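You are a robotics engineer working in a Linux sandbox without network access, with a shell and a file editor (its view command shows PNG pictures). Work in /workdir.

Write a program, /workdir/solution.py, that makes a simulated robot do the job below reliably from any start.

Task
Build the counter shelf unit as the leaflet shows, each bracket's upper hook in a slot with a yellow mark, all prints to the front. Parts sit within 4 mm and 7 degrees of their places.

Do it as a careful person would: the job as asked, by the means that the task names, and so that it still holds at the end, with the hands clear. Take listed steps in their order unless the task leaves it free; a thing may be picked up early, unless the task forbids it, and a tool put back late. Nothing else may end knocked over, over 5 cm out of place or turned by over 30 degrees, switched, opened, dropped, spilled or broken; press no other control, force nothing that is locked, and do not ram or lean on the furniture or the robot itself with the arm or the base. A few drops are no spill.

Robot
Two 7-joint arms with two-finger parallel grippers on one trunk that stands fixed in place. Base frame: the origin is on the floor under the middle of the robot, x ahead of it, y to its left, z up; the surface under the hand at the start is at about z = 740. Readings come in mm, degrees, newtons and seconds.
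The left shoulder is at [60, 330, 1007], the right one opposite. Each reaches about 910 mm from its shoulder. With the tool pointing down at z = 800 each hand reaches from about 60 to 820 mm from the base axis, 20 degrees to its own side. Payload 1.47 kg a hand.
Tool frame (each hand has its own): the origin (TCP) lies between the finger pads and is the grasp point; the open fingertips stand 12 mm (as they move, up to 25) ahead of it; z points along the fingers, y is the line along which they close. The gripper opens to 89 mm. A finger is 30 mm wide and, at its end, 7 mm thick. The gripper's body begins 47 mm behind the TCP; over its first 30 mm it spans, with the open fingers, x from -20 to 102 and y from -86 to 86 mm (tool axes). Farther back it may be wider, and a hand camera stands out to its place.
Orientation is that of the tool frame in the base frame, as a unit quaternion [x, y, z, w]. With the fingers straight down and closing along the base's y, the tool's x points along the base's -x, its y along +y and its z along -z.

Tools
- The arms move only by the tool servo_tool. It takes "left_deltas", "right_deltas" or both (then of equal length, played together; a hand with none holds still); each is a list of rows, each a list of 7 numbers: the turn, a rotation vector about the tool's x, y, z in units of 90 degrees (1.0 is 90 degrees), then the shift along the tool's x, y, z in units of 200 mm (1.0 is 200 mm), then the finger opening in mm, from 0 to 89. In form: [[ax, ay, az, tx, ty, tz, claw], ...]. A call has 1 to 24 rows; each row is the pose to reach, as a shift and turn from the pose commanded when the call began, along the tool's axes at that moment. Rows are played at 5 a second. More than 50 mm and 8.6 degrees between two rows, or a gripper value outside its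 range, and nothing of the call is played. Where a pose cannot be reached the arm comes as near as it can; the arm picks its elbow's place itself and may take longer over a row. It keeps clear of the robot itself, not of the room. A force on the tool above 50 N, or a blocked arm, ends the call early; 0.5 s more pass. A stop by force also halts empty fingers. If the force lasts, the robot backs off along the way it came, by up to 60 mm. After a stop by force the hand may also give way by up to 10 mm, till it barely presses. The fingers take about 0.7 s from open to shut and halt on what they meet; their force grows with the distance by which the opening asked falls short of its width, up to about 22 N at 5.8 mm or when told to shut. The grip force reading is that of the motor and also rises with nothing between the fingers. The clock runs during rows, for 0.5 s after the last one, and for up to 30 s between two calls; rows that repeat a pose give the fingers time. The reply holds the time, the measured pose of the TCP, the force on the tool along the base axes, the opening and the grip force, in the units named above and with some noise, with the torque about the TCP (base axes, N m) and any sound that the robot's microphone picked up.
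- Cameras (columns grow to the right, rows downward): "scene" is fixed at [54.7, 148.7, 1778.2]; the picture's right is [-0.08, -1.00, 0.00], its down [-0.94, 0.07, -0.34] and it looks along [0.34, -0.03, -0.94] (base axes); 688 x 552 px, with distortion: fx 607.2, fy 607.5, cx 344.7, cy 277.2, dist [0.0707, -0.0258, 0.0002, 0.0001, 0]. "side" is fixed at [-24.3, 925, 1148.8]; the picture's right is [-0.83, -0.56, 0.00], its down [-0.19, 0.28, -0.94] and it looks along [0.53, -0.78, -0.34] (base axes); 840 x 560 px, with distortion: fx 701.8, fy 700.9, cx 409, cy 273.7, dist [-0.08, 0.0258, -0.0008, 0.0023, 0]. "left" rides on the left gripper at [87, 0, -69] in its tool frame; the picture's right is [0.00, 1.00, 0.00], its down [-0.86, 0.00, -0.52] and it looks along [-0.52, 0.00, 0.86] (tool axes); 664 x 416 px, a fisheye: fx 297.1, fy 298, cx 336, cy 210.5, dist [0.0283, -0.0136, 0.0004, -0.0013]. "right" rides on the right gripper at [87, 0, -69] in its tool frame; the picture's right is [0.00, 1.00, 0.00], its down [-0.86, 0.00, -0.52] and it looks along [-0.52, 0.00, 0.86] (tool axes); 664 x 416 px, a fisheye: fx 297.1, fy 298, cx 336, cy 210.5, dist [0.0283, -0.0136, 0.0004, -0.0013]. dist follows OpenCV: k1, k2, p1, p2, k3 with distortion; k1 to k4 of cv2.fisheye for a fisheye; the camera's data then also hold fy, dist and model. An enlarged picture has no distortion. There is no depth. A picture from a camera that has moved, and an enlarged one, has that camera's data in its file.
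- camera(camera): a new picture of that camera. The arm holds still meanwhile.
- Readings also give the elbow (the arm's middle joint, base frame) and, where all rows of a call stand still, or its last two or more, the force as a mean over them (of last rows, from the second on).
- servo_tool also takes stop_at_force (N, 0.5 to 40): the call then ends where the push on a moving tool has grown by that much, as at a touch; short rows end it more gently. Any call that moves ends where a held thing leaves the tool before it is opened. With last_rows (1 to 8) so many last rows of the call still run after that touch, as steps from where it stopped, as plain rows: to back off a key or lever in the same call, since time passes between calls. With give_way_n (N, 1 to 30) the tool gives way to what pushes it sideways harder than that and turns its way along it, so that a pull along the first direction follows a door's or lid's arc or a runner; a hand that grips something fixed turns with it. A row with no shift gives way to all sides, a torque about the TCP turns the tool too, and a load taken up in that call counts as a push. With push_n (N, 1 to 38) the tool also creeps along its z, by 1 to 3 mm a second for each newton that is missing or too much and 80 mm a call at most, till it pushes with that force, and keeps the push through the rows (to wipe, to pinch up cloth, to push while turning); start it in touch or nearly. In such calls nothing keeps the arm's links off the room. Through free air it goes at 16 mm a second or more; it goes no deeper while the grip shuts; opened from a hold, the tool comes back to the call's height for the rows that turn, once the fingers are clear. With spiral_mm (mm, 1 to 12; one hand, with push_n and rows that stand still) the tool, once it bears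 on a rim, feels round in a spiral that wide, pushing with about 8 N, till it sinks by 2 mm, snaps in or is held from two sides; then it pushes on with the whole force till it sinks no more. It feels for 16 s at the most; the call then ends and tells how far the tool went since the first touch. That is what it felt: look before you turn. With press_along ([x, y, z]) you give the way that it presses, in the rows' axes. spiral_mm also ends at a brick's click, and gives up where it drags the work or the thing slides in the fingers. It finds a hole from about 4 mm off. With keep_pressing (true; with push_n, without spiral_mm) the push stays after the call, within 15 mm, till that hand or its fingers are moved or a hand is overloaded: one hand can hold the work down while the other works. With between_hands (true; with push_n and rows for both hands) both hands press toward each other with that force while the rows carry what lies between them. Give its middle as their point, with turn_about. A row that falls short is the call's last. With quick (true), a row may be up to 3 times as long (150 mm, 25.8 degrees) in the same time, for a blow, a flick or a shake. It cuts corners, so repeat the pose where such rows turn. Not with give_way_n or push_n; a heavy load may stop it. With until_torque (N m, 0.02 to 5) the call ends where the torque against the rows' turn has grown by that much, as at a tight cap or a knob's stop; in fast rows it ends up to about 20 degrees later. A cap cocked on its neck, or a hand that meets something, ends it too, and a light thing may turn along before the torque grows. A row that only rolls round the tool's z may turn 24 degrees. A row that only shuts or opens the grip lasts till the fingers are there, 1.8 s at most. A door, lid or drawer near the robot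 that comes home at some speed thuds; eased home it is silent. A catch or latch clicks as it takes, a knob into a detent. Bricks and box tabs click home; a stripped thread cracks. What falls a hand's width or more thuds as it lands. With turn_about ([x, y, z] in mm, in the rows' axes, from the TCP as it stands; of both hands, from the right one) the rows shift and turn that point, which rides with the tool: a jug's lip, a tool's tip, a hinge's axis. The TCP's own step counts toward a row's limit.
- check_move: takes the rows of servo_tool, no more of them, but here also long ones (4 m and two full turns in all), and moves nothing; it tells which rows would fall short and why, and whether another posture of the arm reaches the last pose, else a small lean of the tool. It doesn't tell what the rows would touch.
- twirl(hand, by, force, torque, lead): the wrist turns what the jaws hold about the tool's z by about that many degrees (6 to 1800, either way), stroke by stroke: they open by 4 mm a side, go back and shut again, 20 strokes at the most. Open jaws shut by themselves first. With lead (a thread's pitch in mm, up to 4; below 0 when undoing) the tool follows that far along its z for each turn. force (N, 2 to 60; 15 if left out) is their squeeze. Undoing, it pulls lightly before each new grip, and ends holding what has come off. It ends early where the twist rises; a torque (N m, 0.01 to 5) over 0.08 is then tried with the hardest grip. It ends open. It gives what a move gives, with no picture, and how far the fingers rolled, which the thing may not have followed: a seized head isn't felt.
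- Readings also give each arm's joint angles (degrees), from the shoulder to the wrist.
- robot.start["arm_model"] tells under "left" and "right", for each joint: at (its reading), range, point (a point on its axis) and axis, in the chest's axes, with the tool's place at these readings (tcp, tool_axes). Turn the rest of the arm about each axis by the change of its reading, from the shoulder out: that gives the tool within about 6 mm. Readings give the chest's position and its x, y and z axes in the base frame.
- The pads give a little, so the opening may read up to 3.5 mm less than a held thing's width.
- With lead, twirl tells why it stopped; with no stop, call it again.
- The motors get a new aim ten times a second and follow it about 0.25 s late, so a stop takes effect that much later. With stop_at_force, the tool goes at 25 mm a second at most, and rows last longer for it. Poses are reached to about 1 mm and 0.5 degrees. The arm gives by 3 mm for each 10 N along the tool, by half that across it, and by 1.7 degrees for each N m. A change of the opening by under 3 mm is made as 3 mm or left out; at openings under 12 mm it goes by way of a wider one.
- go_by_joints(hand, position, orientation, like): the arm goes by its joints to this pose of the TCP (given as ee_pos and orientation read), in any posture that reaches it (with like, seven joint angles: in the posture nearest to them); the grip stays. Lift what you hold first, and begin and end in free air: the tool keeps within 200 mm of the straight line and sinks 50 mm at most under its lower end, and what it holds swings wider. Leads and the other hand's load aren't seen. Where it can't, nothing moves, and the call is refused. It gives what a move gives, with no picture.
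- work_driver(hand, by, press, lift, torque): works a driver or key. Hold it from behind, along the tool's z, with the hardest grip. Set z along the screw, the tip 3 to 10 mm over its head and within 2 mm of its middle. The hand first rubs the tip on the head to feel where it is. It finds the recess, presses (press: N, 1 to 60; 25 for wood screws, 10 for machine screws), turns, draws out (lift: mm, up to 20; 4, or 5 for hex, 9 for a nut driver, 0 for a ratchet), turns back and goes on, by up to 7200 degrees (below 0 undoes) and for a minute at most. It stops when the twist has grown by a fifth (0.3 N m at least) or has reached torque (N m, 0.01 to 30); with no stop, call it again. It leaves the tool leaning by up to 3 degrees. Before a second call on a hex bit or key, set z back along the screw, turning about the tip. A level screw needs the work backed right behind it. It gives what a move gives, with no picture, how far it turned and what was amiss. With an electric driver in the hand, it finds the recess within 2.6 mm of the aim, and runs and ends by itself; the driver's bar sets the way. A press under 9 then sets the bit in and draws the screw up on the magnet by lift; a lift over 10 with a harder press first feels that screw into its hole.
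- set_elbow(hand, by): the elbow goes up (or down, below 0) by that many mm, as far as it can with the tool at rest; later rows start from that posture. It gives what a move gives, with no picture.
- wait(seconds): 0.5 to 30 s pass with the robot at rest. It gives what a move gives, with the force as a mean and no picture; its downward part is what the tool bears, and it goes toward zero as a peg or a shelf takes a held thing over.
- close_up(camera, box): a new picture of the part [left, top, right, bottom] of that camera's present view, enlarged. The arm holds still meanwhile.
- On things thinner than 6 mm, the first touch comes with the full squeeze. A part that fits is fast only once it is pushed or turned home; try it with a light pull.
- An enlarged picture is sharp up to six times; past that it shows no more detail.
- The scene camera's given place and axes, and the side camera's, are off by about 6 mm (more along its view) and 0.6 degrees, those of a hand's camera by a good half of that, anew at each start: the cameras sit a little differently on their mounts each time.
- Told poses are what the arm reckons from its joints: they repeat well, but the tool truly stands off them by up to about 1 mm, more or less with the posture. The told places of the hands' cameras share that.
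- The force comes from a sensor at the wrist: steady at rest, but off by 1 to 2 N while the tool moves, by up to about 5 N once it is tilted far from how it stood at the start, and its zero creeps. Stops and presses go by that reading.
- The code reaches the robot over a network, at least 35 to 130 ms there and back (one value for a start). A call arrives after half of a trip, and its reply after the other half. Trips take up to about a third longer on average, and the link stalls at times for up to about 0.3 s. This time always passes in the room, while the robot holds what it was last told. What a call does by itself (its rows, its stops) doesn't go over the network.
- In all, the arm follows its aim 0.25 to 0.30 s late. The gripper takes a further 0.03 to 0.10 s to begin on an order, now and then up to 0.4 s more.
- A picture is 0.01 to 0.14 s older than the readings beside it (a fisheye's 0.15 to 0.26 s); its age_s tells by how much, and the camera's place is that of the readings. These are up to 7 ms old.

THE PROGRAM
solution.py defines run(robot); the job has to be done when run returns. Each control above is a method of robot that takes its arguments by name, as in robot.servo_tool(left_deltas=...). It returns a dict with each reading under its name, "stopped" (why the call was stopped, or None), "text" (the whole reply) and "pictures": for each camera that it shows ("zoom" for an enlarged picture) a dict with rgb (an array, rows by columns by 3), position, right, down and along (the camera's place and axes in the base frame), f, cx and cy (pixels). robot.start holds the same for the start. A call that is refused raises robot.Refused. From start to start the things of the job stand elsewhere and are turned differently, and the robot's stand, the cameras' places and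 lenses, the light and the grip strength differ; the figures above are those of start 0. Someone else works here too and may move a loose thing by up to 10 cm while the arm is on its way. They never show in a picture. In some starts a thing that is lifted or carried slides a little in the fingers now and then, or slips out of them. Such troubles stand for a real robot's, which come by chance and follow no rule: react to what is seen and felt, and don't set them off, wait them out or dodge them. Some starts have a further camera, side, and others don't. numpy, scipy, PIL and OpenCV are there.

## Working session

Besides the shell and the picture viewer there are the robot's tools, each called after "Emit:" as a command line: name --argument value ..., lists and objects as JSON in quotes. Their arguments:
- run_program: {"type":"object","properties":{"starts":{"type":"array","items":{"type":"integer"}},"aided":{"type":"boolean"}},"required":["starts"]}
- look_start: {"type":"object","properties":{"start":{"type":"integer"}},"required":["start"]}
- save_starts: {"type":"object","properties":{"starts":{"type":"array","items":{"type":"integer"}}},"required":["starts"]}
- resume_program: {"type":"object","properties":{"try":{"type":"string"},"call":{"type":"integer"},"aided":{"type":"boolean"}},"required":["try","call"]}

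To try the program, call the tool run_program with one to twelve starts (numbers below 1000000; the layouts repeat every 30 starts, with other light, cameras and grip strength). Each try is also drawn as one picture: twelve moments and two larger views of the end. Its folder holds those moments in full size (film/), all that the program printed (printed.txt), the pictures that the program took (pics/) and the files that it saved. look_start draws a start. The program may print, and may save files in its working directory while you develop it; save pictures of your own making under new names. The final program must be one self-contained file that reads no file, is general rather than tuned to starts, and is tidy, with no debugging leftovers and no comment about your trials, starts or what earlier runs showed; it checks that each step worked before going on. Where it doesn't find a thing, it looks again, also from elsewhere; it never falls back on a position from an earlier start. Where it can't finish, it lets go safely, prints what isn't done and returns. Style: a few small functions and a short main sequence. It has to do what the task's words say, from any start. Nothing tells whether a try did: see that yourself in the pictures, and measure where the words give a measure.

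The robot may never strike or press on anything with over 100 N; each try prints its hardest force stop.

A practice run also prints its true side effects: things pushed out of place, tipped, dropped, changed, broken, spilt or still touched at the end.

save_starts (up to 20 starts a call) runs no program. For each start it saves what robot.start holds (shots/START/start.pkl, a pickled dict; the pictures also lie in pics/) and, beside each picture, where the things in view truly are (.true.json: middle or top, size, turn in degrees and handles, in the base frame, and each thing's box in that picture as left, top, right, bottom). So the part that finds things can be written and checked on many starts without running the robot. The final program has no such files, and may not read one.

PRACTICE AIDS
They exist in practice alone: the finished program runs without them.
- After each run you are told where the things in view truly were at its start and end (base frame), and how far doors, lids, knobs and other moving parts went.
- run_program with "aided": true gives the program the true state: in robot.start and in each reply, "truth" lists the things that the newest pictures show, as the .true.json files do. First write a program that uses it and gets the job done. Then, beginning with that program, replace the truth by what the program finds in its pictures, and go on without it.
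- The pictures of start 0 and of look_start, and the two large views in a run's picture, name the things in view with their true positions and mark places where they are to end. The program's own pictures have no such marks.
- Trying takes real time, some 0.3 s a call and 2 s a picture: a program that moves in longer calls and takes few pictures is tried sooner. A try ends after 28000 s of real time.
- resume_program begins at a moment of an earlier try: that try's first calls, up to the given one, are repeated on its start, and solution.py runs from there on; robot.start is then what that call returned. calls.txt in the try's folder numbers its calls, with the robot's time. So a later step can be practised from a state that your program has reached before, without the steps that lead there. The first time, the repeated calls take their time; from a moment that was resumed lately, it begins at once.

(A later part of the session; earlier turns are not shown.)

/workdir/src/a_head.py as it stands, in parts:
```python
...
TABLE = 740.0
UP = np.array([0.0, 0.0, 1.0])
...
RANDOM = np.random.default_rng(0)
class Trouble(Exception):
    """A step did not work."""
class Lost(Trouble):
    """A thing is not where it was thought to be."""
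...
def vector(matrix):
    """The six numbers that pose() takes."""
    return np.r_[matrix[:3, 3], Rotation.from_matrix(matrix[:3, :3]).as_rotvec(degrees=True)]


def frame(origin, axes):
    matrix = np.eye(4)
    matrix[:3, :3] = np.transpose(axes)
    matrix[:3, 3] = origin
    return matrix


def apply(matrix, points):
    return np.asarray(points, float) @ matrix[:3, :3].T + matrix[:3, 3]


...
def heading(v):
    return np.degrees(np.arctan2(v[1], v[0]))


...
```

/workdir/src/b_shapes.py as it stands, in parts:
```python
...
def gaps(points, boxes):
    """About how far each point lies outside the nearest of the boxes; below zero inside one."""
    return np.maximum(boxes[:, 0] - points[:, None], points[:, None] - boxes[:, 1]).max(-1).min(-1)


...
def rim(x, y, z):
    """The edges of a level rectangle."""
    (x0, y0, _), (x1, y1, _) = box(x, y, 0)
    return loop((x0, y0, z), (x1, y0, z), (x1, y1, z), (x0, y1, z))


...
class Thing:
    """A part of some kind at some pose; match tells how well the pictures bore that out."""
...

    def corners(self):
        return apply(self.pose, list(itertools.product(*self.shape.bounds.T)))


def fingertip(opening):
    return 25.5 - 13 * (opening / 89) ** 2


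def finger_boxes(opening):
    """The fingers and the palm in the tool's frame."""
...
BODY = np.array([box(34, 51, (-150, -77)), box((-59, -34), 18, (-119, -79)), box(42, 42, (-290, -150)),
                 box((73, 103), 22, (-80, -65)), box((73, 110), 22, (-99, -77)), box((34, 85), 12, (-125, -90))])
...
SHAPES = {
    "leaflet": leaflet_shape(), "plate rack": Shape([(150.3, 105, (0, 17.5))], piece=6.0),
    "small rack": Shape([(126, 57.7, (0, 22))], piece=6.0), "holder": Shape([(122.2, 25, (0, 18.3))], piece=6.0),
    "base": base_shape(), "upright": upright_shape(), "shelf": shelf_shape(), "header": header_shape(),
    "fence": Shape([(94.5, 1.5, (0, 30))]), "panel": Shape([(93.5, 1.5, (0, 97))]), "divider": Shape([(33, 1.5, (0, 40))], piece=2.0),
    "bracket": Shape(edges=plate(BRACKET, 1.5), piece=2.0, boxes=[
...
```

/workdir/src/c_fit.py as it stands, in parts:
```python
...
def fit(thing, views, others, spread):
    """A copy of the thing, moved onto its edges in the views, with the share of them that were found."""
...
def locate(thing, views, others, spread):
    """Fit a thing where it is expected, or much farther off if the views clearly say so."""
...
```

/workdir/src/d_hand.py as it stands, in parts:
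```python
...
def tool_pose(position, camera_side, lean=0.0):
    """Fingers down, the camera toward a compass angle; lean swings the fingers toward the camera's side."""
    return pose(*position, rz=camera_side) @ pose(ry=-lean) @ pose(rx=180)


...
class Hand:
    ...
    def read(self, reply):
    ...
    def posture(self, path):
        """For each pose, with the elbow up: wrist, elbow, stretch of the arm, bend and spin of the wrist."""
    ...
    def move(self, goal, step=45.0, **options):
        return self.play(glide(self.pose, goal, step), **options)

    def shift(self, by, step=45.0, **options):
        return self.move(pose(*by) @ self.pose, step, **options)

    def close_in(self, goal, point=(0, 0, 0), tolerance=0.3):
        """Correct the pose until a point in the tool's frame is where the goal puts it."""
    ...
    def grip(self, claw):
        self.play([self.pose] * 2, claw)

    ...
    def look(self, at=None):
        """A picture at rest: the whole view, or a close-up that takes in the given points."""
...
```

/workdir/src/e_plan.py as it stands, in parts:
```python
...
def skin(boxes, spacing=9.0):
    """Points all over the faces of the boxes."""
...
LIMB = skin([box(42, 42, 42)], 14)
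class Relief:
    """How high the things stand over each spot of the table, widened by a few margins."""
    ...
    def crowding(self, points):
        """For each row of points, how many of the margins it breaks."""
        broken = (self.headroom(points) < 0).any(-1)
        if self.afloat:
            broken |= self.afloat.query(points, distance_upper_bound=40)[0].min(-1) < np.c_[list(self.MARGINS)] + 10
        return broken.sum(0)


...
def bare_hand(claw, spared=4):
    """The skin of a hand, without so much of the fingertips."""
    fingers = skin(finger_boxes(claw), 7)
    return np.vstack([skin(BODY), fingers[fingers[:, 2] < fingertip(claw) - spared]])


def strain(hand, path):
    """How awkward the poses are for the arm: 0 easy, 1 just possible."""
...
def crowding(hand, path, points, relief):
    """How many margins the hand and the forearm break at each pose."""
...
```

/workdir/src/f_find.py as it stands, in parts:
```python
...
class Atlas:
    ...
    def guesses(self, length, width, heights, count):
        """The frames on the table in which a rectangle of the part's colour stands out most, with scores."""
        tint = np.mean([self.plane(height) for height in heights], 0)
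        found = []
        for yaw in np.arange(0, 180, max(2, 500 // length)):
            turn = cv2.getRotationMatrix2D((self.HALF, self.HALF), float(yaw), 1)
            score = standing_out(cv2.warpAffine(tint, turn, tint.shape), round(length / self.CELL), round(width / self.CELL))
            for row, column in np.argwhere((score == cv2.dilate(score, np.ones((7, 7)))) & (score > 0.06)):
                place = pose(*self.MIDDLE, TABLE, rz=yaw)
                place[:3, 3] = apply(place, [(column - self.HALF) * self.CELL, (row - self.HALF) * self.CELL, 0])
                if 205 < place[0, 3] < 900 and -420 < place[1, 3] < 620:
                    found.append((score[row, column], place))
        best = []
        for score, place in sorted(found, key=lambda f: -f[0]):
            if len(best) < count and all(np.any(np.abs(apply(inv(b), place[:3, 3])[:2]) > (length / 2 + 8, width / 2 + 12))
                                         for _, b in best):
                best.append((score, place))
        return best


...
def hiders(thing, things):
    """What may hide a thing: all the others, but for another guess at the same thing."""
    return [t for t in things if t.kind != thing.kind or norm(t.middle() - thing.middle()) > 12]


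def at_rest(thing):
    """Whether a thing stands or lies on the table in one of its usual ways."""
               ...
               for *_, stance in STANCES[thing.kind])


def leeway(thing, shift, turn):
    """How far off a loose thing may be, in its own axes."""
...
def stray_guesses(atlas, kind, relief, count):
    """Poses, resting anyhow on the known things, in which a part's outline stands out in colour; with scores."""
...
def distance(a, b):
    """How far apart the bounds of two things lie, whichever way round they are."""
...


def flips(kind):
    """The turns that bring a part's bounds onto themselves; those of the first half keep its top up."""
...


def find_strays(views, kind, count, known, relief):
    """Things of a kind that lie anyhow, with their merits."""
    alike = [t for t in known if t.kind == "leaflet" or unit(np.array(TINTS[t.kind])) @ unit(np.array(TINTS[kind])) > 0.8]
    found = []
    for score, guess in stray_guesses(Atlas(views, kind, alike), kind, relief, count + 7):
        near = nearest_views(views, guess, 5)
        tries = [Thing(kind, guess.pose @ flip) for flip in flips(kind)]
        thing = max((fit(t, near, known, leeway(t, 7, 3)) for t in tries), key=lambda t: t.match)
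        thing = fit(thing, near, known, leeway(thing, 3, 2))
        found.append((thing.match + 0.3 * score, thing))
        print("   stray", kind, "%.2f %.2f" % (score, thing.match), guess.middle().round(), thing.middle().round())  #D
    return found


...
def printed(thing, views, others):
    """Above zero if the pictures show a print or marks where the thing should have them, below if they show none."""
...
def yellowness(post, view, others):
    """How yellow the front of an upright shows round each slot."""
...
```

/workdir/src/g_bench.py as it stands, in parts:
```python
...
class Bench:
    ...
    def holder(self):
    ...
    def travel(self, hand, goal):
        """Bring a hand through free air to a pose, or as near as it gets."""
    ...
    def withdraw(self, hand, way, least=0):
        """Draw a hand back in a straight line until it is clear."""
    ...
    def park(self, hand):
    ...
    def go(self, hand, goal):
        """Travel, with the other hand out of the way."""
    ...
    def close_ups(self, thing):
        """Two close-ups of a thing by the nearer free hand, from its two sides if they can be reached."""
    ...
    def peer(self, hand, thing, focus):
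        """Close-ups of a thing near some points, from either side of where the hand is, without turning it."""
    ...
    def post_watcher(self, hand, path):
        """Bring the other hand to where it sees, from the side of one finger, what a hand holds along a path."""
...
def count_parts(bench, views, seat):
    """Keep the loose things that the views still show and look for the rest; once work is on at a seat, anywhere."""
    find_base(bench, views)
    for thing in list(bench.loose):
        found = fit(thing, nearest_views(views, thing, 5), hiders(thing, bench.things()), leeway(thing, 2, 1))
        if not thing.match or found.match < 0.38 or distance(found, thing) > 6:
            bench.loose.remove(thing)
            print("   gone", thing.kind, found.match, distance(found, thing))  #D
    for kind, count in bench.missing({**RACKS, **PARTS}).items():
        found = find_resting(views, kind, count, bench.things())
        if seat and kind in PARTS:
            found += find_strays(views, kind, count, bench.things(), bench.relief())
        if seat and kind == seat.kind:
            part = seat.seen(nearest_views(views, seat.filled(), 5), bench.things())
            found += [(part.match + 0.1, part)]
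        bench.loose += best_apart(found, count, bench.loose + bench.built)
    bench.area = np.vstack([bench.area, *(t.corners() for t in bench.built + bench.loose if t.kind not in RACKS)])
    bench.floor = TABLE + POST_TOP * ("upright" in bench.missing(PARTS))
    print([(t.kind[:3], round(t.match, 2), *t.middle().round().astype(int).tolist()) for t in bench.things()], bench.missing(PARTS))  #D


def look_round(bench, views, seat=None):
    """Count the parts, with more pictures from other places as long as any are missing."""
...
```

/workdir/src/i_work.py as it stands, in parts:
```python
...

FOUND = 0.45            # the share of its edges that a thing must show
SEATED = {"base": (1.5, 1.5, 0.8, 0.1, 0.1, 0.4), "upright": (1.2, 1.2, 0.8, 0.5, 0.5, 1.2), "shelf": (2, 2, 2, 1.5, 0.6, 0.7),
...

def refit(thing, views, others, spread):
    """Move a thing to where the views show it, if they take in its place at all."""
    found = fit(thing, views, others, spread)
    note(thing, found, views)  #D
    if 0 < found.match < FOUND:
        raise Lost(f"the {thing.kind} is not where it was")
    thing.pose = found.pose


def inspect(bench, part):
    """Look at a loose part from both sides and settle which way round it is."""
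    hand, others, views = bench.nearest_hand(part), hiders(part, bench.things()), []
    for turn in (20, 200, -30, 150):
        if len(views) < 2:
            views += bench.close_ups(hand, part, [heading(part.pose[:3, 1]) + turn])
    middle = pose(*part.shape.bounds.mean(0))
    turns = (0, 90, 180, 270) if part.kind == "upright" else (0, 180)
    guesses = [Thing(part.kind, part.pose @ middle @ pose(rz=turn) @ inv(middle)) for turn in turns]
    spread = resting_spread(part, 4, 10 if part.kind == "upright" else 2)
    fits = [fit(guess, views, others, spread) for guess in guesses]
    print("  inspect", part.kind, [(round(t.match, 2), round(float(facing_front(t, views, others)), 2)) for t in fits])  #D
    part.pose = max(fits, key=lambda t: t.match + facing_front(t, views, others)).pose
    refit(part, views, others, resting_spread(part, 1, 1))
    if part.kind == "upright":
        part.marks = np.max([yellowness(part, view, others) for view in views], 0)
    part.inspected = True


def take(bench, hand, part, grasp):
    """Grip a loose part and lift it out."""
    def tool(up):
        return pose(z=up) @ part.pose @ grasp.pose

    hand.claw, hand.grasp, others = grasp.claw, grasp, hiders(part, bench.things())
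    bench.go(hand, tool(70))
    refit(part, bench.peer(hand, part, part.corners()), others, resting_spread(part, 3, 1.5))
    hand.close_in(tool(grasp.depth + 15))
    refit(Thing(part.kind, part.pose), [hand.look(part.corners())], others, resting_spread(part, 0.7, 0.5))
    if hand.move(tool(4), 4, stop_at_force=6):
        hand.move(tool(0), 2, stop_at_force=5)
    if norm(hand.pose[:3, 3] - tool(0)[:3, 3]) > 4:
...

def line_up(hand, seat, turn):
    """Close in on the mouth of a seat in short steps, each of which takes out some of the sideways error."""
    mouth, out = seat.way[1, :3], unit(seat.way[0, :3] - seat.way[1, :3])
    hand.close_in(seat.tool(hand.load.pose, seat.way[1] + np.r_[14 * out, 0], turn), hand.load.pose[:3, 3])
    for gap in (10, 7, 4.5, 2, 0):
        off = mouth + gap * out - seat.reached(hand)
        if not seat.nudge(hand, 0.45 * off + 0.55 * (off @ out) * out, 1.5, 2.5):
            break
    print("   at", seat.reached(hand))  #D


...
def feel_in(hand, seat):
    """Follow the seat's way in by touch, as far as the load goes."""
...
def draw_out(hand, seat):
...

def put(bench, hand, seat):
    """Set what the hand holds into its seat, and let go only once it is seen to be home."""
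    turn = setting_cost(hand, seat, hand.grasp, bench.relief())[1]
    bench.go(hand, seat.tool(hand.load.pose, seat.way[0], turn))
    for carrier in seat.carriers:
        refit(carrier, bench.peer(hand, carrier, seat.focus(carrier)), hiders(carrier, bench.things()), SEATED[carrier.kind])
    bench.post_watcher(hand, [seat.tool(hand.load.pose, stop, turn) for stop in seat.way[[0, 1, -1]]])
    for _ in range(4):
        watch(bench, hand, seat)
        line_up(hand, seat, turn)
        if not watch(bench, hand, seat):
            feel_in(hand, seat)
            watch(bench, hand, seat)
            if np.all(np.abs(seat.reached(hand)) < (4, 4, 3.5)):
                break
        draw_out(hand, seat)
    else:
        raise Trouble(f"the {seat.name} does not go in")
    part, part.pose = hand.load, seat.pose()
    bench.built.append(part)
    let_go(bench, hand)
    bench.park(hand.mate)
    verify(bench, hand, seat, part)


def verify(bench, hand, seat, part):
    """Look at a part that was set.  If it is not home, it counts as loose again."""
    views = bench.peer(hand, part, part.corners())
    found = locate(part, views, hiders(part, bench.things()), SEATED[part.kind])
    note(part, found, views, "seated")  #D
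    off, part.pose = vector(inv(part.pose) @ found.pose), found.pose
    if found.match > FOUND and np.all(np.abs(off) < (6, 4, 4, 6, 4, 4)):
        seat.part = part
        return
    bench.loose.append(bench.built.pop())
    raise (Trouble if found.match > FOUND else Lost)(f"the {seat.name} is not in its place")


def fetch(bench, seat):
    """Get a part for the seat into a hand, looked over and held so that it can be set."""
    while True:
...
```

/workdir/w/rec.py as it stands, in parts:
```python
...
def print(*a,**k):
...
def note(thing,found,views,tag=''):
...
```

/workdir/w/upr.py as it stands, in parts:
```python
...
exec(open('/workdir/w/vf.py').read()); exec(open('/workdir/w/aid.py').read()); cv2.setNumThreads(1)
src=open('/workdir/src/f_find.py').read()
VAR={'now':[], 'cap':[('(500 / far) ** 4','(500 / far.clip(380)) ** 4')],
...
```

```bash
cd /workdir; cat > w/ed.py <<'EOF'
def sub(f,pairs):
    s=open('/workdir/src/'+f).read()
    for a,b in pairs:
        assert s.count(a)==1,(f,a,s.count(a)); s=s.replace(a,b)
    open('/workdir/src/'+f,'w').write(s)
def between(f,a,b,new):
    s=open('/workdir/src/'+f).read(); i=s.index(a); j=s.index(b,i) if b else len(s)
    open('/workdir/src/'+f,'w').write(s[:i]+new+s[j:])
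EOF
python3 - <<'EOF'
exec(open('/workdir/w/ed.py').read())
sub('f_find.py',[("def find_strays(views, kind, count, known, relief):","def find_strays(views, kind, count, known):"),
("    found = []\n    for score, guess in stray_guesses(","    relief, found = Relief(known, apply(pose(550, 100), rim(450, 800, 0))[:, 0], TABLE, None), []\n    for score, guess in stray_guesses(")])
sub('g_bench.py',[("bench.things(), bench.relief())\n","bench.things())\n")])
EOF
cat > src/h_grasp.py <<'EOF'

# ---------------------------------------------------------------- grasps and seats

class Grasp:
    """Fingers that straddle a part from a point on its border, their lowest corner that deep.

    They may come at it rolled about their width; the part then swings into line as they shut."""

    def __init__(self, border, depth, side, lean, width, play, cost=0.0, roll=0):
        tip = border @ tool_pose((0, 0, 15 * abs(np.sin(np.radians(lean))) - depth), side, lean)
        self.pose, self.depth, self.width = tip @ pose(z=-fingertip(width)), depth, width
        self.aim = tip @ pose(z=-depth / 2, rx=roll) @ pose(z=depth / 2 - fingertip(width))
        self.wedge = depth * abs(np.sin(np.radians(roll)))
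        self.claw, self.cost = min(round(width + play + self.wedge), 89), cost + abs(lean) / 25 + abs(roll) / 15


@functools.cache
def grasps_from_above(kind):
    """The grasps with which a part is best set into its place."""
    top = SHAPES[kind].bounds[1, 2]
    if kind == "upright":
        return [Grasp(pose(z=top), 48, side, lean, 34 if side % 180 else 20, 26, 0.5 * bool(side % 180))
                for side in (0, 90, 180, 270) for lean in range(-30, 61, 10)]
    if kind == "shelf":
        return [Grasp(pose(0, y, 30), 14, side, lean, 80, 9, -y / 20)
                for y in (0, -8, -15) for side in (90, 270) for lean in range(-20, 21, 5)]
    depths, middle, shifts, steepest = {
        "fence": ([13], 0, (0, 20, 45), 20), "divider": ([19], 0, (0, 10), 40), "bracket": ([20], -48, (0, 12), 40),
        "panel": ([38, 29, 20, 14], 0, (0, 20, 40, 55), 35), "header": ([38], 0, (0, 20, 40, 60), 40)}[kind]
    return [Grasp(pose(middle + x, 0, top), depth, side, lean, 4 if kind == "header" else 3, 13 if depths[0] < 25 else 20,
                  abs(x) / 25 + (depths[0] - depth) / 6)
            for depth in depths for x in {*shifts, *np.negative(shifts)} for side in (0, 180)
            for lean in range(-steepest, steepest + 1, 5)]


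@functools.cache
def grasps_anyhow(kind):
    """Further grasps for a part that lies down: across its width, and round any stretch of its border."""
    if kind == "shelf":
        return []
    if kind == "upright":
        return [Grasp(pose(z=z, rz=face) @ pose(y=-10, rx=90), 19, side, lean, 20 if face % 180 else 34, 20, abs(z - 116) / 60, roll)
                for z in (70, 116, 160) for face in range(0, 360, 90) for side in (90, 270)
                for lean in (-30, 0, 30) for roll in (-25, 0, 25)]
    (x0, y0, z0), (x1, y1, z1) = SHAPES[kind].boxes[0] if kind == "header" else SHAPES[kind].bounds
    middle, half, thick = pose((x0 + x1) / 2, 0, (z0 + z1) / 2), np.array([x1 - x0, z1 - z0]) / 2, y1 - y0
    spots = {"bracket": [(29, 0)], "divider": [(0, 90), (-17, 0), (17, 0)], "panel": []}.get(kind, [(x, 0) for x in range(-75, 76, 25)])
    grasps = [Grasp(middle @ pose(x, rz=face) @ pose(y=y0, rx=90), thick + deeper, way + side, 0, round(2 * half[int(not way)], 1), 12,
                    abs(x) / 60 - deeper / 10)
              for x, way in spots for face in (0, 180) for side in (0, 180) for deeper in (0, 6)]
    for edge in range(4):
        length, reach = half if edge % 2 == 0 else half[::-1]
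        for x, depth, side, lean, roll in itertools.product(np.linspace(-length, length, int(length / 15) + 2), (14, 26), (0, 180),
                                                           (-45, -20, 0, 20, 45), (-45, -25, 0, 25, 45)):
            border = middle @ pose(ry=90 * edge) @ pose(x, 0, reach)
            grasps.append(Grasp(border, depth, side, lean, thick, 14, abs(x) / 90 + (26 - depth) / 12, roll))
    body = skin(SHAPES[kind].boxes, 5)
    return [grasp for grasp in grasps if purchase(kind, inv(grasp.pose)) > 200
            and gaps(apply(inv(grasp.aim), body), finger_boxes(grasp.claw)).min() > 3]


@functools.cache
def face_points(kind):
    return skin(SHAPES[kind].boxes, 3)


def purchase(kind, load):
    """About how many square mm of a part, given in the tool's frame, lie between the pads."""
    x, _, z = apply(load, face_points(kind)).T
    return 4 * np.sum((np.abs(x) < 15) & (np.abs(z - 7) < 18.5))


def symmetries(kind):
    """The ways round in which a part is just the same."""
    return flips(kind) if kind in ("panel", "divider") else [np.eye(4)]


class Seat:
    """A part's place: a pose over one carrier or between two.

    The way in lists x, y, z and cant from that pose: where the hand waits, the mouth, any corners, and home."""

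    SPREADS = {"base": (1.5, 1.5, 0.8, 0.1, 0.1, 0.4), "upright": (1.2, 1.2, 0.8, 0.5, 0.5, 1.2), "shelf": (2, 2, 2, 1.5, 0.6, 0.7),
               "panel": (1.5, 1.5, 3, 0.6, 0.6, 0.5), "header": (2, 2, 3, 1.5, 1, 0.6), "bracket": (1.5, 1.5, 3, 2, 2, 3),
               "fence": (2, 1.5, 3, 2, 1, 0.6), "divider": (2, 1.5, 3, 2, 2, 1.5)}

    def __init__(self, name, carriers, offset, way, height=0.0):
        self.name, self.kind, self.carriers, self.offset, self.height = name, name.split()[-1], carriers, offset, height
        self.way, self.part = np.array(way, float), None

    def pose(self):
        points = [apply(t.pose, (0, 0, self.height)) for t in self.carriers]
        along = points[1] - points[0] if len(points) > 1 else self.carriers[0].pose[:3, 0]
        return pose(*np.mean(points, 0), rz=heading(along)) @ self.offset

    def filled(self):
        return Thing(self.kind, self.pose())

    def seen(self, views, things):
        """The part in the seat as the views show it, with no match at all if it is not home."""
        found = fit(self.filled(), views, hiders(self.filled(), things), self.SPREADS[self.kind])
        note(self.filled(), found, views, "seated")  #D
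        found.match *= bool(np.all(np.abs(vector(inv(self.pose()) @ found.pose)) < (6, 4, 4, 6, 4, 4)))
        return found

    def tool(self, load, stop):
        """The tool's pose that brings a load, given in the tool's frame, to a stop on the way."""
        return self.pose() @ pose(*stop[:3], ry=stop[3]) @ inv(load)

    def reached(self, hand):
        """The shift from the seat at which the hand holds its load."""
        return apply(inv(self.pose()), hand.held()[0].pose[:3, 3])

    def nudge(self, hand, by, step, force):
        """Shift the load along the seat's axes; False if it meets something."""
        return hand.shift(self.pose()[:3, :3] @ by, step, stop_at_force=force)

    def focus(self, carrier):
        """The corners of the space in which the part meets a carrier."""
        if carrier.kind == "upright":
            return apply(carrier.pose, list(itertools.product((-25, 25), (-25, 25), (self.height - 50, self.height + 15))))
        return self.filled().corners(25)


# ---------------------------------------------------------------- choosing hands and grasps

def burden(hand, poses, claw, relief):
    """The cost of holding the hand at these poses; infinite if it cannot."""
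    if (effort := strain(hand, poses).max()) > 1 or crowding(hand, poses, bare_hand(claw), relief).max() == 3:
        return np.inf
    spin, broken = np.abs(hand.posture(poses)[4]).max(), crowding(hand, poses, bare_hand(claw, 45), relief).max()
    shun = sum(5 * np.exp(-norm(vector(inv(bad) @ poses[0]) / [90, 90, 90, 20, 20, 20]) ** 2) for bad in hand.shunned)
    return 3 * effort ** 3 + (0, 0.2, 1.5, 9)[broken] + max(0, spin - 150) / 30 + shun


def taking_cost(hand, part, grasp, relief):
    tool = part.pose @ grasp.aim
    if tool[2, 2] > -0.1:
        return np.inf
    return grasp.cost + burden(hand, [tool, tool @ pose(z=-30), tool @ pose(z=-70), pose(z=70) @ tool], grasp.claw, relief)


def setting_cost(hand, seat, load, claw, relief):
    """The cost of setting a load, given in the tool's frame, and that load named the better way round for it."""
    def cost(named):
        poses = [seat.tool(named, stop) for stop in ((0, 0, 0, 0), *seat.way[:-1], (0, 0, 45, 0))]
        return burden(hand, poses, claw, relief) if poses[0][2, 2] < 0.1 else np.inf

    return min(((cost(load @ turn), load @ turn) for turn in symmetries(seat.kind)), key=lambda option: option[0])


def settings(bench, seat):
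    """For each hand, the grasps from above with which it can set a part, cheapest first."""
    relief = bench.relief()
    costs = {hand: [(setting_cost(hand, seat, inv(grasp.pose), grasp.claw, relief)[0], grasp) for grasp in grasps_from_above(seat.kind)]
             for hand in bench.hands}
    return {hand: sorted((c for c in options if c[0] < np.inf), key=lambda c: c[0] + c[1].cost) for hand, options in costs.items()}


def takeovers(kind, load, claw, options):
    """Of grasps with their costs, those that leave room for a hand that holds the load; with the load named to suit."""
    giver = np.vstack([BODY, finger_boxes(claw)])
    for (cost, grasp), turn in itertools.product(options, symmetries(kind)):
        tool = load @ turn @ grasp.pose
        if tool[2, 2] < 0.53 and norm(tool[:3, 3]) > 30:
            passes = (pose(z=ahead) @ tool @ pose(z=-back) for ahead, back in ((0, 0), (0, 25), (0, 55), (25, 0), (55, 0)))
            if all(gaps(apply(place, bare_hand(grasp.claw, -1)), giver).min() > 5 for place in passes):
                yield cost + grasp.cost, grasp, load @ turn


def meeting(giver, tool, claw, relief):
    """An easy pose for the giver, at which the other hand can come to a pose in the giver's frame; None if there is none."""
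    poses = np.tile(np.eye(4), (4000, 1, 1))
    poses[:, :3, :3], poses[:, :3, 3] = Rotation.random(4000, RANDOM).as_matrix(), RANDOM.uniform((330, -90, 1000), (540, 90, 1200), (4000, 3))
    arms = (giver, poses), (giver.mate, poses @ tool), (giver.mate, poses @ tool @ pose(z=-130))
    costs = sum(strain(hand, path) + (np.abs(hand.posture(path)[4]) / 150) ** 4 + 0.5 * path[:, 2, 2] for hand, path in arms)
    heels = [(path @ pose(z=-247))[:, 1, 3] for _, path in arms]
    for k in np.argsort(costs + 9 * (giver.side * (heels[0] - heels[1]) < 200))[:60]:
        if all(strain(hand, path[k])[0] < 0.8 and not crowding(hand, path[k], points, relief)[0]
               for (hand, path), points in zip(arms, (giver.points(), *[np.vstack([bare_hand(claw), 2 * LIMB])] * 2))):
            return poses[k]
    return None


def onward_cost(hand, seat, grasp, relief, options):
    """The cost of getting a part from a grasp into its seat: directly, or by way of the other hand."""
    load = inv(grasp.pose)
    handed = next(takeovers(seat.kind, load, grasp.claw, options[hand.mate][:150]), (8,))[0] + 4
    return min(handed, setting_cost(hand, seat, load, grasp.claw, relief)[0] + 2)


def choose(bench, seat):
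    """The part, hand and grasp that get a seat filled most easily.  A part that has fallen goes first."""
    options, plans, whole = settings(bench, seat), [], bench.relief()
    if not any(options.values()):
        raise Trouble(f"the place of the {seat.name} is out of reach")
    for part in sorted((t for t in bench.loose if t.kind == seat.kind), key=at_rest):
        relief, extra = bench.relief(without=part), 30 * at_rest(part)
        plans += [(extra + cost + taking_cost(hand, part, grasp, relief), part, hand, grasp)
                  for hand in bench.hands for cost, grasp in options[hand]]
        if min((plan[0] for plan in plans), default=np.inf) > extra + 12:
            takes = [(taking_cost(hand, part, grasp, relief), hand, grasp)
                     for hand in bench.hands for grasp in grasps_from_above(seat.kind) + grasps_anyhow(seat.kind)]
            plans += [(extra + cost + onward_cost(hand, seat, grasp, whole, options), part, hand, grasp)
                      for cost, hand, grasp in sorted(takes, key=lambda take: take[0])[:25] if cost < np.inf]
    cost, *plan = min(plans, key=lambda plan: plan[0], default=(np.inf,))
    if cost == np.inf:
        raise Lost(f"no {seat.kind} is within reach")
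    print(" plan", plan[1].name, round(cost, 1), vector(plan[2].pose), plan[2].claw, plan[2].wedge)  #D
    return plan


def choose_takeover(bench, giver, seat):
    """A grasp for the other hand, to set the part with or else to give it back with; the load named to suit; the meeting."""
    options, relief = settings(bench, seat), bench.relief()

    def with_return():
        for grasp in sorted((g for g in grasps_anyhow(seat.kind) + grasps_from_above(seat.kind) if not g.wedge), key=lambda g: g.cost):
            for _, _, load in takeovers(seat.kind, giver.load.pose, giver.grasp.claw, [(0, grasp)]):
                if onward_cost(giver.mate, seat, grasp, relief, options) < 12:
                    yield 0, grasp, load

    for _, grasp, load in itertools.chain(takeovers(seat.kind, giver.load.pose, giver.grasp.claw, options[giver.mate]), with_return()):
        place = meeting(giver, load @ grasp.pose, grasp.claw, relief)
        if place is not None:
            return grasp, load, place
    raise Trouble(f"the {seat.kind} cannot be handed over")
EOF
python3 - <<'EOF'
exec(open('/workdir/w/ed.py').read())
sub('b_shapes.py',[('''    def corners(self):
        return apply(self.pose, list(itertools.product(*self.shape.bounds.T)))''','''    def corners(self, margin=0.0):
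        return apply(self.pose, list(itertools.product(*(self.shape.bounds + [[-margin], [margin]]).T)))''')])
between('i_work.py','FOUND = 0.45','def line_up','''def refit(thing, views, others, spread):
    """Move a thing to where the views show it, if they take in its place at all."""
    found = fit(thing, views, others, spread)
    note(thing, found, views)  #D
    if 0 < found.match < FOUND:
        thing.match = 0.0
        raise Lost(f"the {thing.kind} is not where it was")
    thing.pose = found.pose


def right_way_round(part, turns, views, others, spread):
    """Of the part turned in several ways, the one that suits the views and has its print where it belongs."""
    guesses = [Thing(part.kind, part.pose @ turn) for turn in turns]
    fits = [fit(guess, views, others, spread(guess)) for guess in guesses]
    print("  inspect", part.kind, [(round(t.match, 2), round(float(printed(t, views, others)), 2)) for t in fits])  #D
    return max(fits, key=lambda t: t.match + printed(t, views, others) + 0.02 * (t is fits[0]))


def inspect(bench, part):
    """Look at a loose part from both sides and settle which way round it is."""
    views, others, turns = bench.close_ups(part), hiders(part, bench.things()), flips(part.kind)
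    if at_rest(part):
        turns = turns[:len(turns) // 2]
    elif len(symmetries(part.kind)) > 1:
        turns = [max(turns, key=lambda turn: (part.pose @ turn)[2, 2])]
    part.pose = right_way_round(part, turns, views, others, lambda t: leeway(t, 4, 10 if t.kind == "upright" else 2)).pose
    refit(part, views, others, leeway(part, 1, 1))
    if part.kind == "upright":
        part.marks = np.max([part.marks, *(yellowness(part, view, others) for view in views)], 0)
    part.inspected = True


def seize(bench, hand, part, grasp):
    """Bring the fingers round a part and shut them.  Gives the part's pose in the tool's frame."""
    def tool(back):
        return part.pose @ grasp.aim @ pose(z=-back)

    hand.claw, hand.grasp, others = grasp.claw, grasp, hiders(part, bench.things())
    bench.travel(hand, tool(70))
    refit(part, bench.peer(hand, part, part.corners()), others, leeway(part, 3, 1.5))
    hand.close_in(tool(grasp.depth + 15))
    refit(Thing(part.kind, part.pose), [hand.look(part.corners())], others, leeway(part, 0.7, 0.5))
    if hand.move(tool(4), 4, stop_at_force=6):
        hand.move(tool(-6 if grasp.depth < 10 else 0), 2, stop_at_force=5)
    if norm(apply(inv(hand.pose), tool(0)[:3, 3]).clip((-9, -9, 0))) > 4:
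        let_go(bench, hand, -hand.pose[:3, 2])
        raise Trouble(f"the fingers did not get round the {part.kind}")
    if hand.stopped:
        hand.move(hand.pose @ pose(z=fingertip(grasp.claw) - fingertip(grasp.width) - 1))
    hand.grip(0)
    off = vector(inv(hand.pose) @ tool(0)) * [1, 0, 1, 0, 1, 0]
    print("  gripped", hand.opening, hand.force, off)  #D
    if not -min(4, grasp.width / 2) < hand.opening - grasp.width < min(3, grasp.width / 2) + grasp.wedge:
        part.match = 0.0
        let_go(bench, hand, -hand.pose[:3, 2])
        raise Lost(f"the {part.kind} is not between the fingers")
    return pose(*off) @ inv(grasp.pose)


def take(bench, hand, part, grasp):
    """Grip a loose part and lift it out.  One that had fallen has to be looked at again in the hand."""
    bench.park(hand.mate)
    held = seize(bench, hand, part, grasp)
    bench.loose.remove(part)
    hand.load, part.inspected, part.pose = part, at_rest(part), held
    rises = [pose(z=up) @ hand.pose for up in range(50, 320, 15)]
    clear = rises[np.argmax(crowding(hand, rises, apply(held, skin(part.shape.boxes)), bench.relief()) < 3)]
    if not hand.move(clear, 4, stop_at_force=12) and hand.stopped:
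        let_go(bench, hand, -hand.pose[:3, 2])
        raise Lost(f"the {part.kind} did not come along")


def let_go(bench, hand, way):
    hand.load = None
    hand.grip(hand.grasp.claw)
    bench.withdraw(hand, way, hand.grasp.depth + 25)


def slack(hand, stiff):
    """How far a load may have slid in the fingers, in its own axes; stiff is what the pads allow."""
    pinched = np.abs(hand.load.pose[1, :3]) > 0.7
    return np.r_[np.where(pinched, stiff, 1.6), np.where(pinched, 0.9, 0.7 * stiff)]


def hand_over(bench, giver, seat):
    """Let the other hand look at the part and, if it lies as was thought, take it over."""
    taker, (grasp, giver.load.pose, place) = giver.mate, choose_takeover(bench, giver, seat)
    bench.go(giver, place)
    taker.claw, part = grasp.claw, giver.held()[0]
    bench.travel(taker, part.pose @ grasp.pose @ pose(z=-130))
    views = bench.peer(taker, part, part.corners(25))
    found = locate(part, views, [], slack(giver, 0.6))
    found = right_way_round(found, flips(part.kind)[:4 if part.kind == "fence" else 1], views, [], lambda t: leeway(t, 1, 1))
    note(part, found, views, "shown")  #D
    if found.match < FOUND:
        raise Trouble(f"the {part.kind} is not to be seen in the fingers")
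    giver.load.pose, giver.load.inspected = inv(giver.pose) @ found.pose, True
    fitting = [load for _, _, load in takeovers(part.kind, giver.load.pose, giver.grasp.claw, [(0, grasp)])]
    if norm(found.corners() - part.corners(), axis=1).max() < 35 and fitting and np.allclose(fitting[0], giver.load.pose):
        giver.load.pose = seize(bench, taker, found, grasp)
        taker.load = giver.load
        let_go(bench, giver, -giver.pose[:3, 2])


def watch(bench, hand, seat):
    """See with the other hand how the part lies in the fingers, against its carriers; whether it has slid or turned."""
    part, things = hand.held()[0], bench.things()
    view = hand.mate.look(np.vstack([part.corners(8), *map(seat.focus, seat.carriers)]))
    fits = [fit(c, [view], [part, *hiders(c, things)], (2, 2, 2, 0.05, 0.05, 0.05)) for c in seat.carriers]
    for c, found in zip(seat.carriers, fits):  #D
        note(c, found, [view], "ref")  #D
    errors = [found.middle() - c.middle() for c, found in zip(seat.carriers, fits) if found.match > FOUND]
    view.tool = pose(*-np.sum(errors, 0) / len(errors)) @ view.tool if errors else view.tool
    found = locate(part, [view], things, slack(hand, 0.03))
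    note(part, found, [view], "held")  #D
    hand.load.inspected = not 0 < found.match < FOUND - 0.07
    moved = found.match > FOUND and norm(found.corners() - part.corners(), axis=1).max() > 1.6
    if moved:
        hand.load.pose = inv(hand.pose) @ found.pose
    return moved


def ready(bench, hand, seat):
    """Whether the hand holds its part firmly, in a known way, and so that it can set it."""
    cost, _ = setting_cost(hand, seat, hand.load.pose, hand.grasp.claw, bench.relief())
    return hand.load.inspected and cost < np.inf and purchase(seat.kind, hand.load.pose) > 120


''')
sub('i_work.py',[("def line_up(hand, seat, turn):","def line_up(hand, seat):"),("np.r_[14 * out, 0], turn)","np.r_[14 * out, 0])")])
between('i_work.py','def put(',None,'''def put(bench, hand, seat):
    """Set what the hand holds into its seat, and let go only once it is seen to be home."""
    hand.load.pose = setting_cost(hand, seat, hand.load.pose, hand.grasp.claw, bench.relief())[1]
    bench.go(hand, seat.tool(hand.load.pose, seat.way[0]))
    for carrier in seat.carriers:
        refit(carrier, bench.peer(hand, carrier, seat.focus(carrier)), hiders(carrier, bench.things()), Seat.SPREADS[carrier.kind])
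    bench.post_watcher(hand, [seat.tool(hand.load.pose, stop) for stop in seat.way[[0, 1, -1]]])
    for _ in range(4):
        watch(bench, hand, seat)
        if not ready(bench, hand, seat):
            raise Trouble(f"the {seat.kind} has slid too far in the fingers")
        line_up(hand, seat)
        if not watch(bench, hand, seat):
            feel_in(hand, seat)
            watch(bench, hand, seat)
            if np.all(np.abs(seat.reached(hand)) < (4, 4, 3.5)):
                break
        draw_out(hand, seat)
    else:
        raise Trouble(f"the {seat.name} does not go in")
    part, part.pose = hand.load, seat.pose()
    bench.loose.append(part)
    let_go(bench, hand, UP)
    bench.park(hand.mate)
    if not accept(bench, seat, part, bench.peer(hand, part, part.corners())):
        raise Lost(f"the {seat.name} is not in its place")


def accept(bench, seat, part, views):
    """Count a loose part as built in if the views show it home in the seat."""
    found = seat.seen(views, [t for t in bench.things() if t is not part])
    if found.match > FOUND:
        seat.part, part.pose = part, found.pose
        bench.loose.remove(part)
        bench.built.append(part)
    return seat.part is not None


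def fetch(bench, seat):
    """Get a part for the seat into a hand, looked over and held so that it can be set."""
    while not bench.holder():
        part, hand, grasp = choose(bench, seat)
        if part.inspected or at_rest(part) and len(symmetries(part.kind)) > 1:
            take(bench, hand, part, grasp)
        else:
            inspect(bench, part)
    for _ in range(5):
        if ready(bench, bench.holder(), seat):
            return bench.holder()
        hand_over(bench, bench.holder(), seat)
    raise Trouble(f"the {seat.kind} is not held so that it can be set")


def recover(bench, seat, trouble):
    """Draw the hands back after a trouble.  If something has gone astray, find out where everything is now."""
    hands = sorted(bench.hands, key=lambda hand: bool(hand.load))
    for hand in hands:
        hand.shunned += [] if isinstance(trouble, Lost) else [hand.pose]
        bench.withdraw(hand, -hand.pose[:3, 2] if hand.mate.load else UP)
    for hand in sorted(hands, key=lambda hand: bool(hand.load) or -hand.pose[2, 3]):
        bench.travel(hand, hand.home) if False else None
    if isinstance(trouble, Lost):
        look_round(bench, [], seat)
        for part in [t for t in bench.loose if t.kind == seat.kind and not at_rest(t)]:
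            if not (distance(part, seat.filled()) < 10 and accept(bench, seat, part, bench.close_ups(part))):
                inspect(bench, part)


def fill(bench, seat):
    """Fill a seat; after any trouble, recover and try again."""
    trouble = None
    for _ in range(8):
        try:
            if trouble:
                recover(bench, seat, trouble)
            if not seat.part:
                put(bench, fetch(bench, seat), seat)
            return
        except Trouble as caught:
            print(f"{seat.name}: {caught}")
            trouble = caught
    raise Trouble(f"the {seat.name} could not be set")
''')
EOF
```

```text
(no output)
```

```bash
cd /workdir && ls src w && wc -l src/* && cat b.sh
```

```text
src:
a_head.py
b_shapes.py
c_fit.py
d_hand.py
e_plan.py
f_find.py
g_bench.py
h_grasp.py
i_work.py
j_job.py

w:
aid.py
ba.py
cam.py
d_base.py
d_base2.py
d_base3.py
d_shelf.py
dev.py
dims.py
e1.py
e2.py
e3.py
e4.py
e5.py
e6.py
ed.py
fnd.py
g1.py
lg.sh
m.py
m1.png
m1.py
m2.png
mont.py
p1.py
p2.py
plan30.py
rec.py
res.py
slide.py
st.py
t1.py
t2.py
t3.py
t4.py
t5.py
top0.png
top1.png
tr.py
upr.py
vf.py
x1.py
x2.py
x3.py
x4.py
x5.py
x6.py
x7.py
x8.py
xlib.py
   67 src/a_head.py
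  145 src/b_shapes.py
  195 src/c_fit.py
  159 src/d_hand.py
  125 src/e_plan.py
  275 src/f_find.py
  220 src/g_bench.py
  227 src/h_grasp.py
  261 src/i_work.py
   45 src/j_job.py
 1719 total
#!/bin/bash
# b.sh x1  -> experiment build; b.sh dev -> full + recorder; b.sh -> final (lines ending in #D dropped)
cd /workdir
if [ -z "$1" ]; then cat src/*.py | grep -v '#D$' > solution.py
elif [ "$1" = dev ]; then cat src/*.py w/rec.py > solution.py
else cat src/*.py w/$1.py w/rec.py > solution.py; fi
python3 -c "import ast;ast.parse(open('/workdir/solution.py').read())"; wc -l solution.py
```

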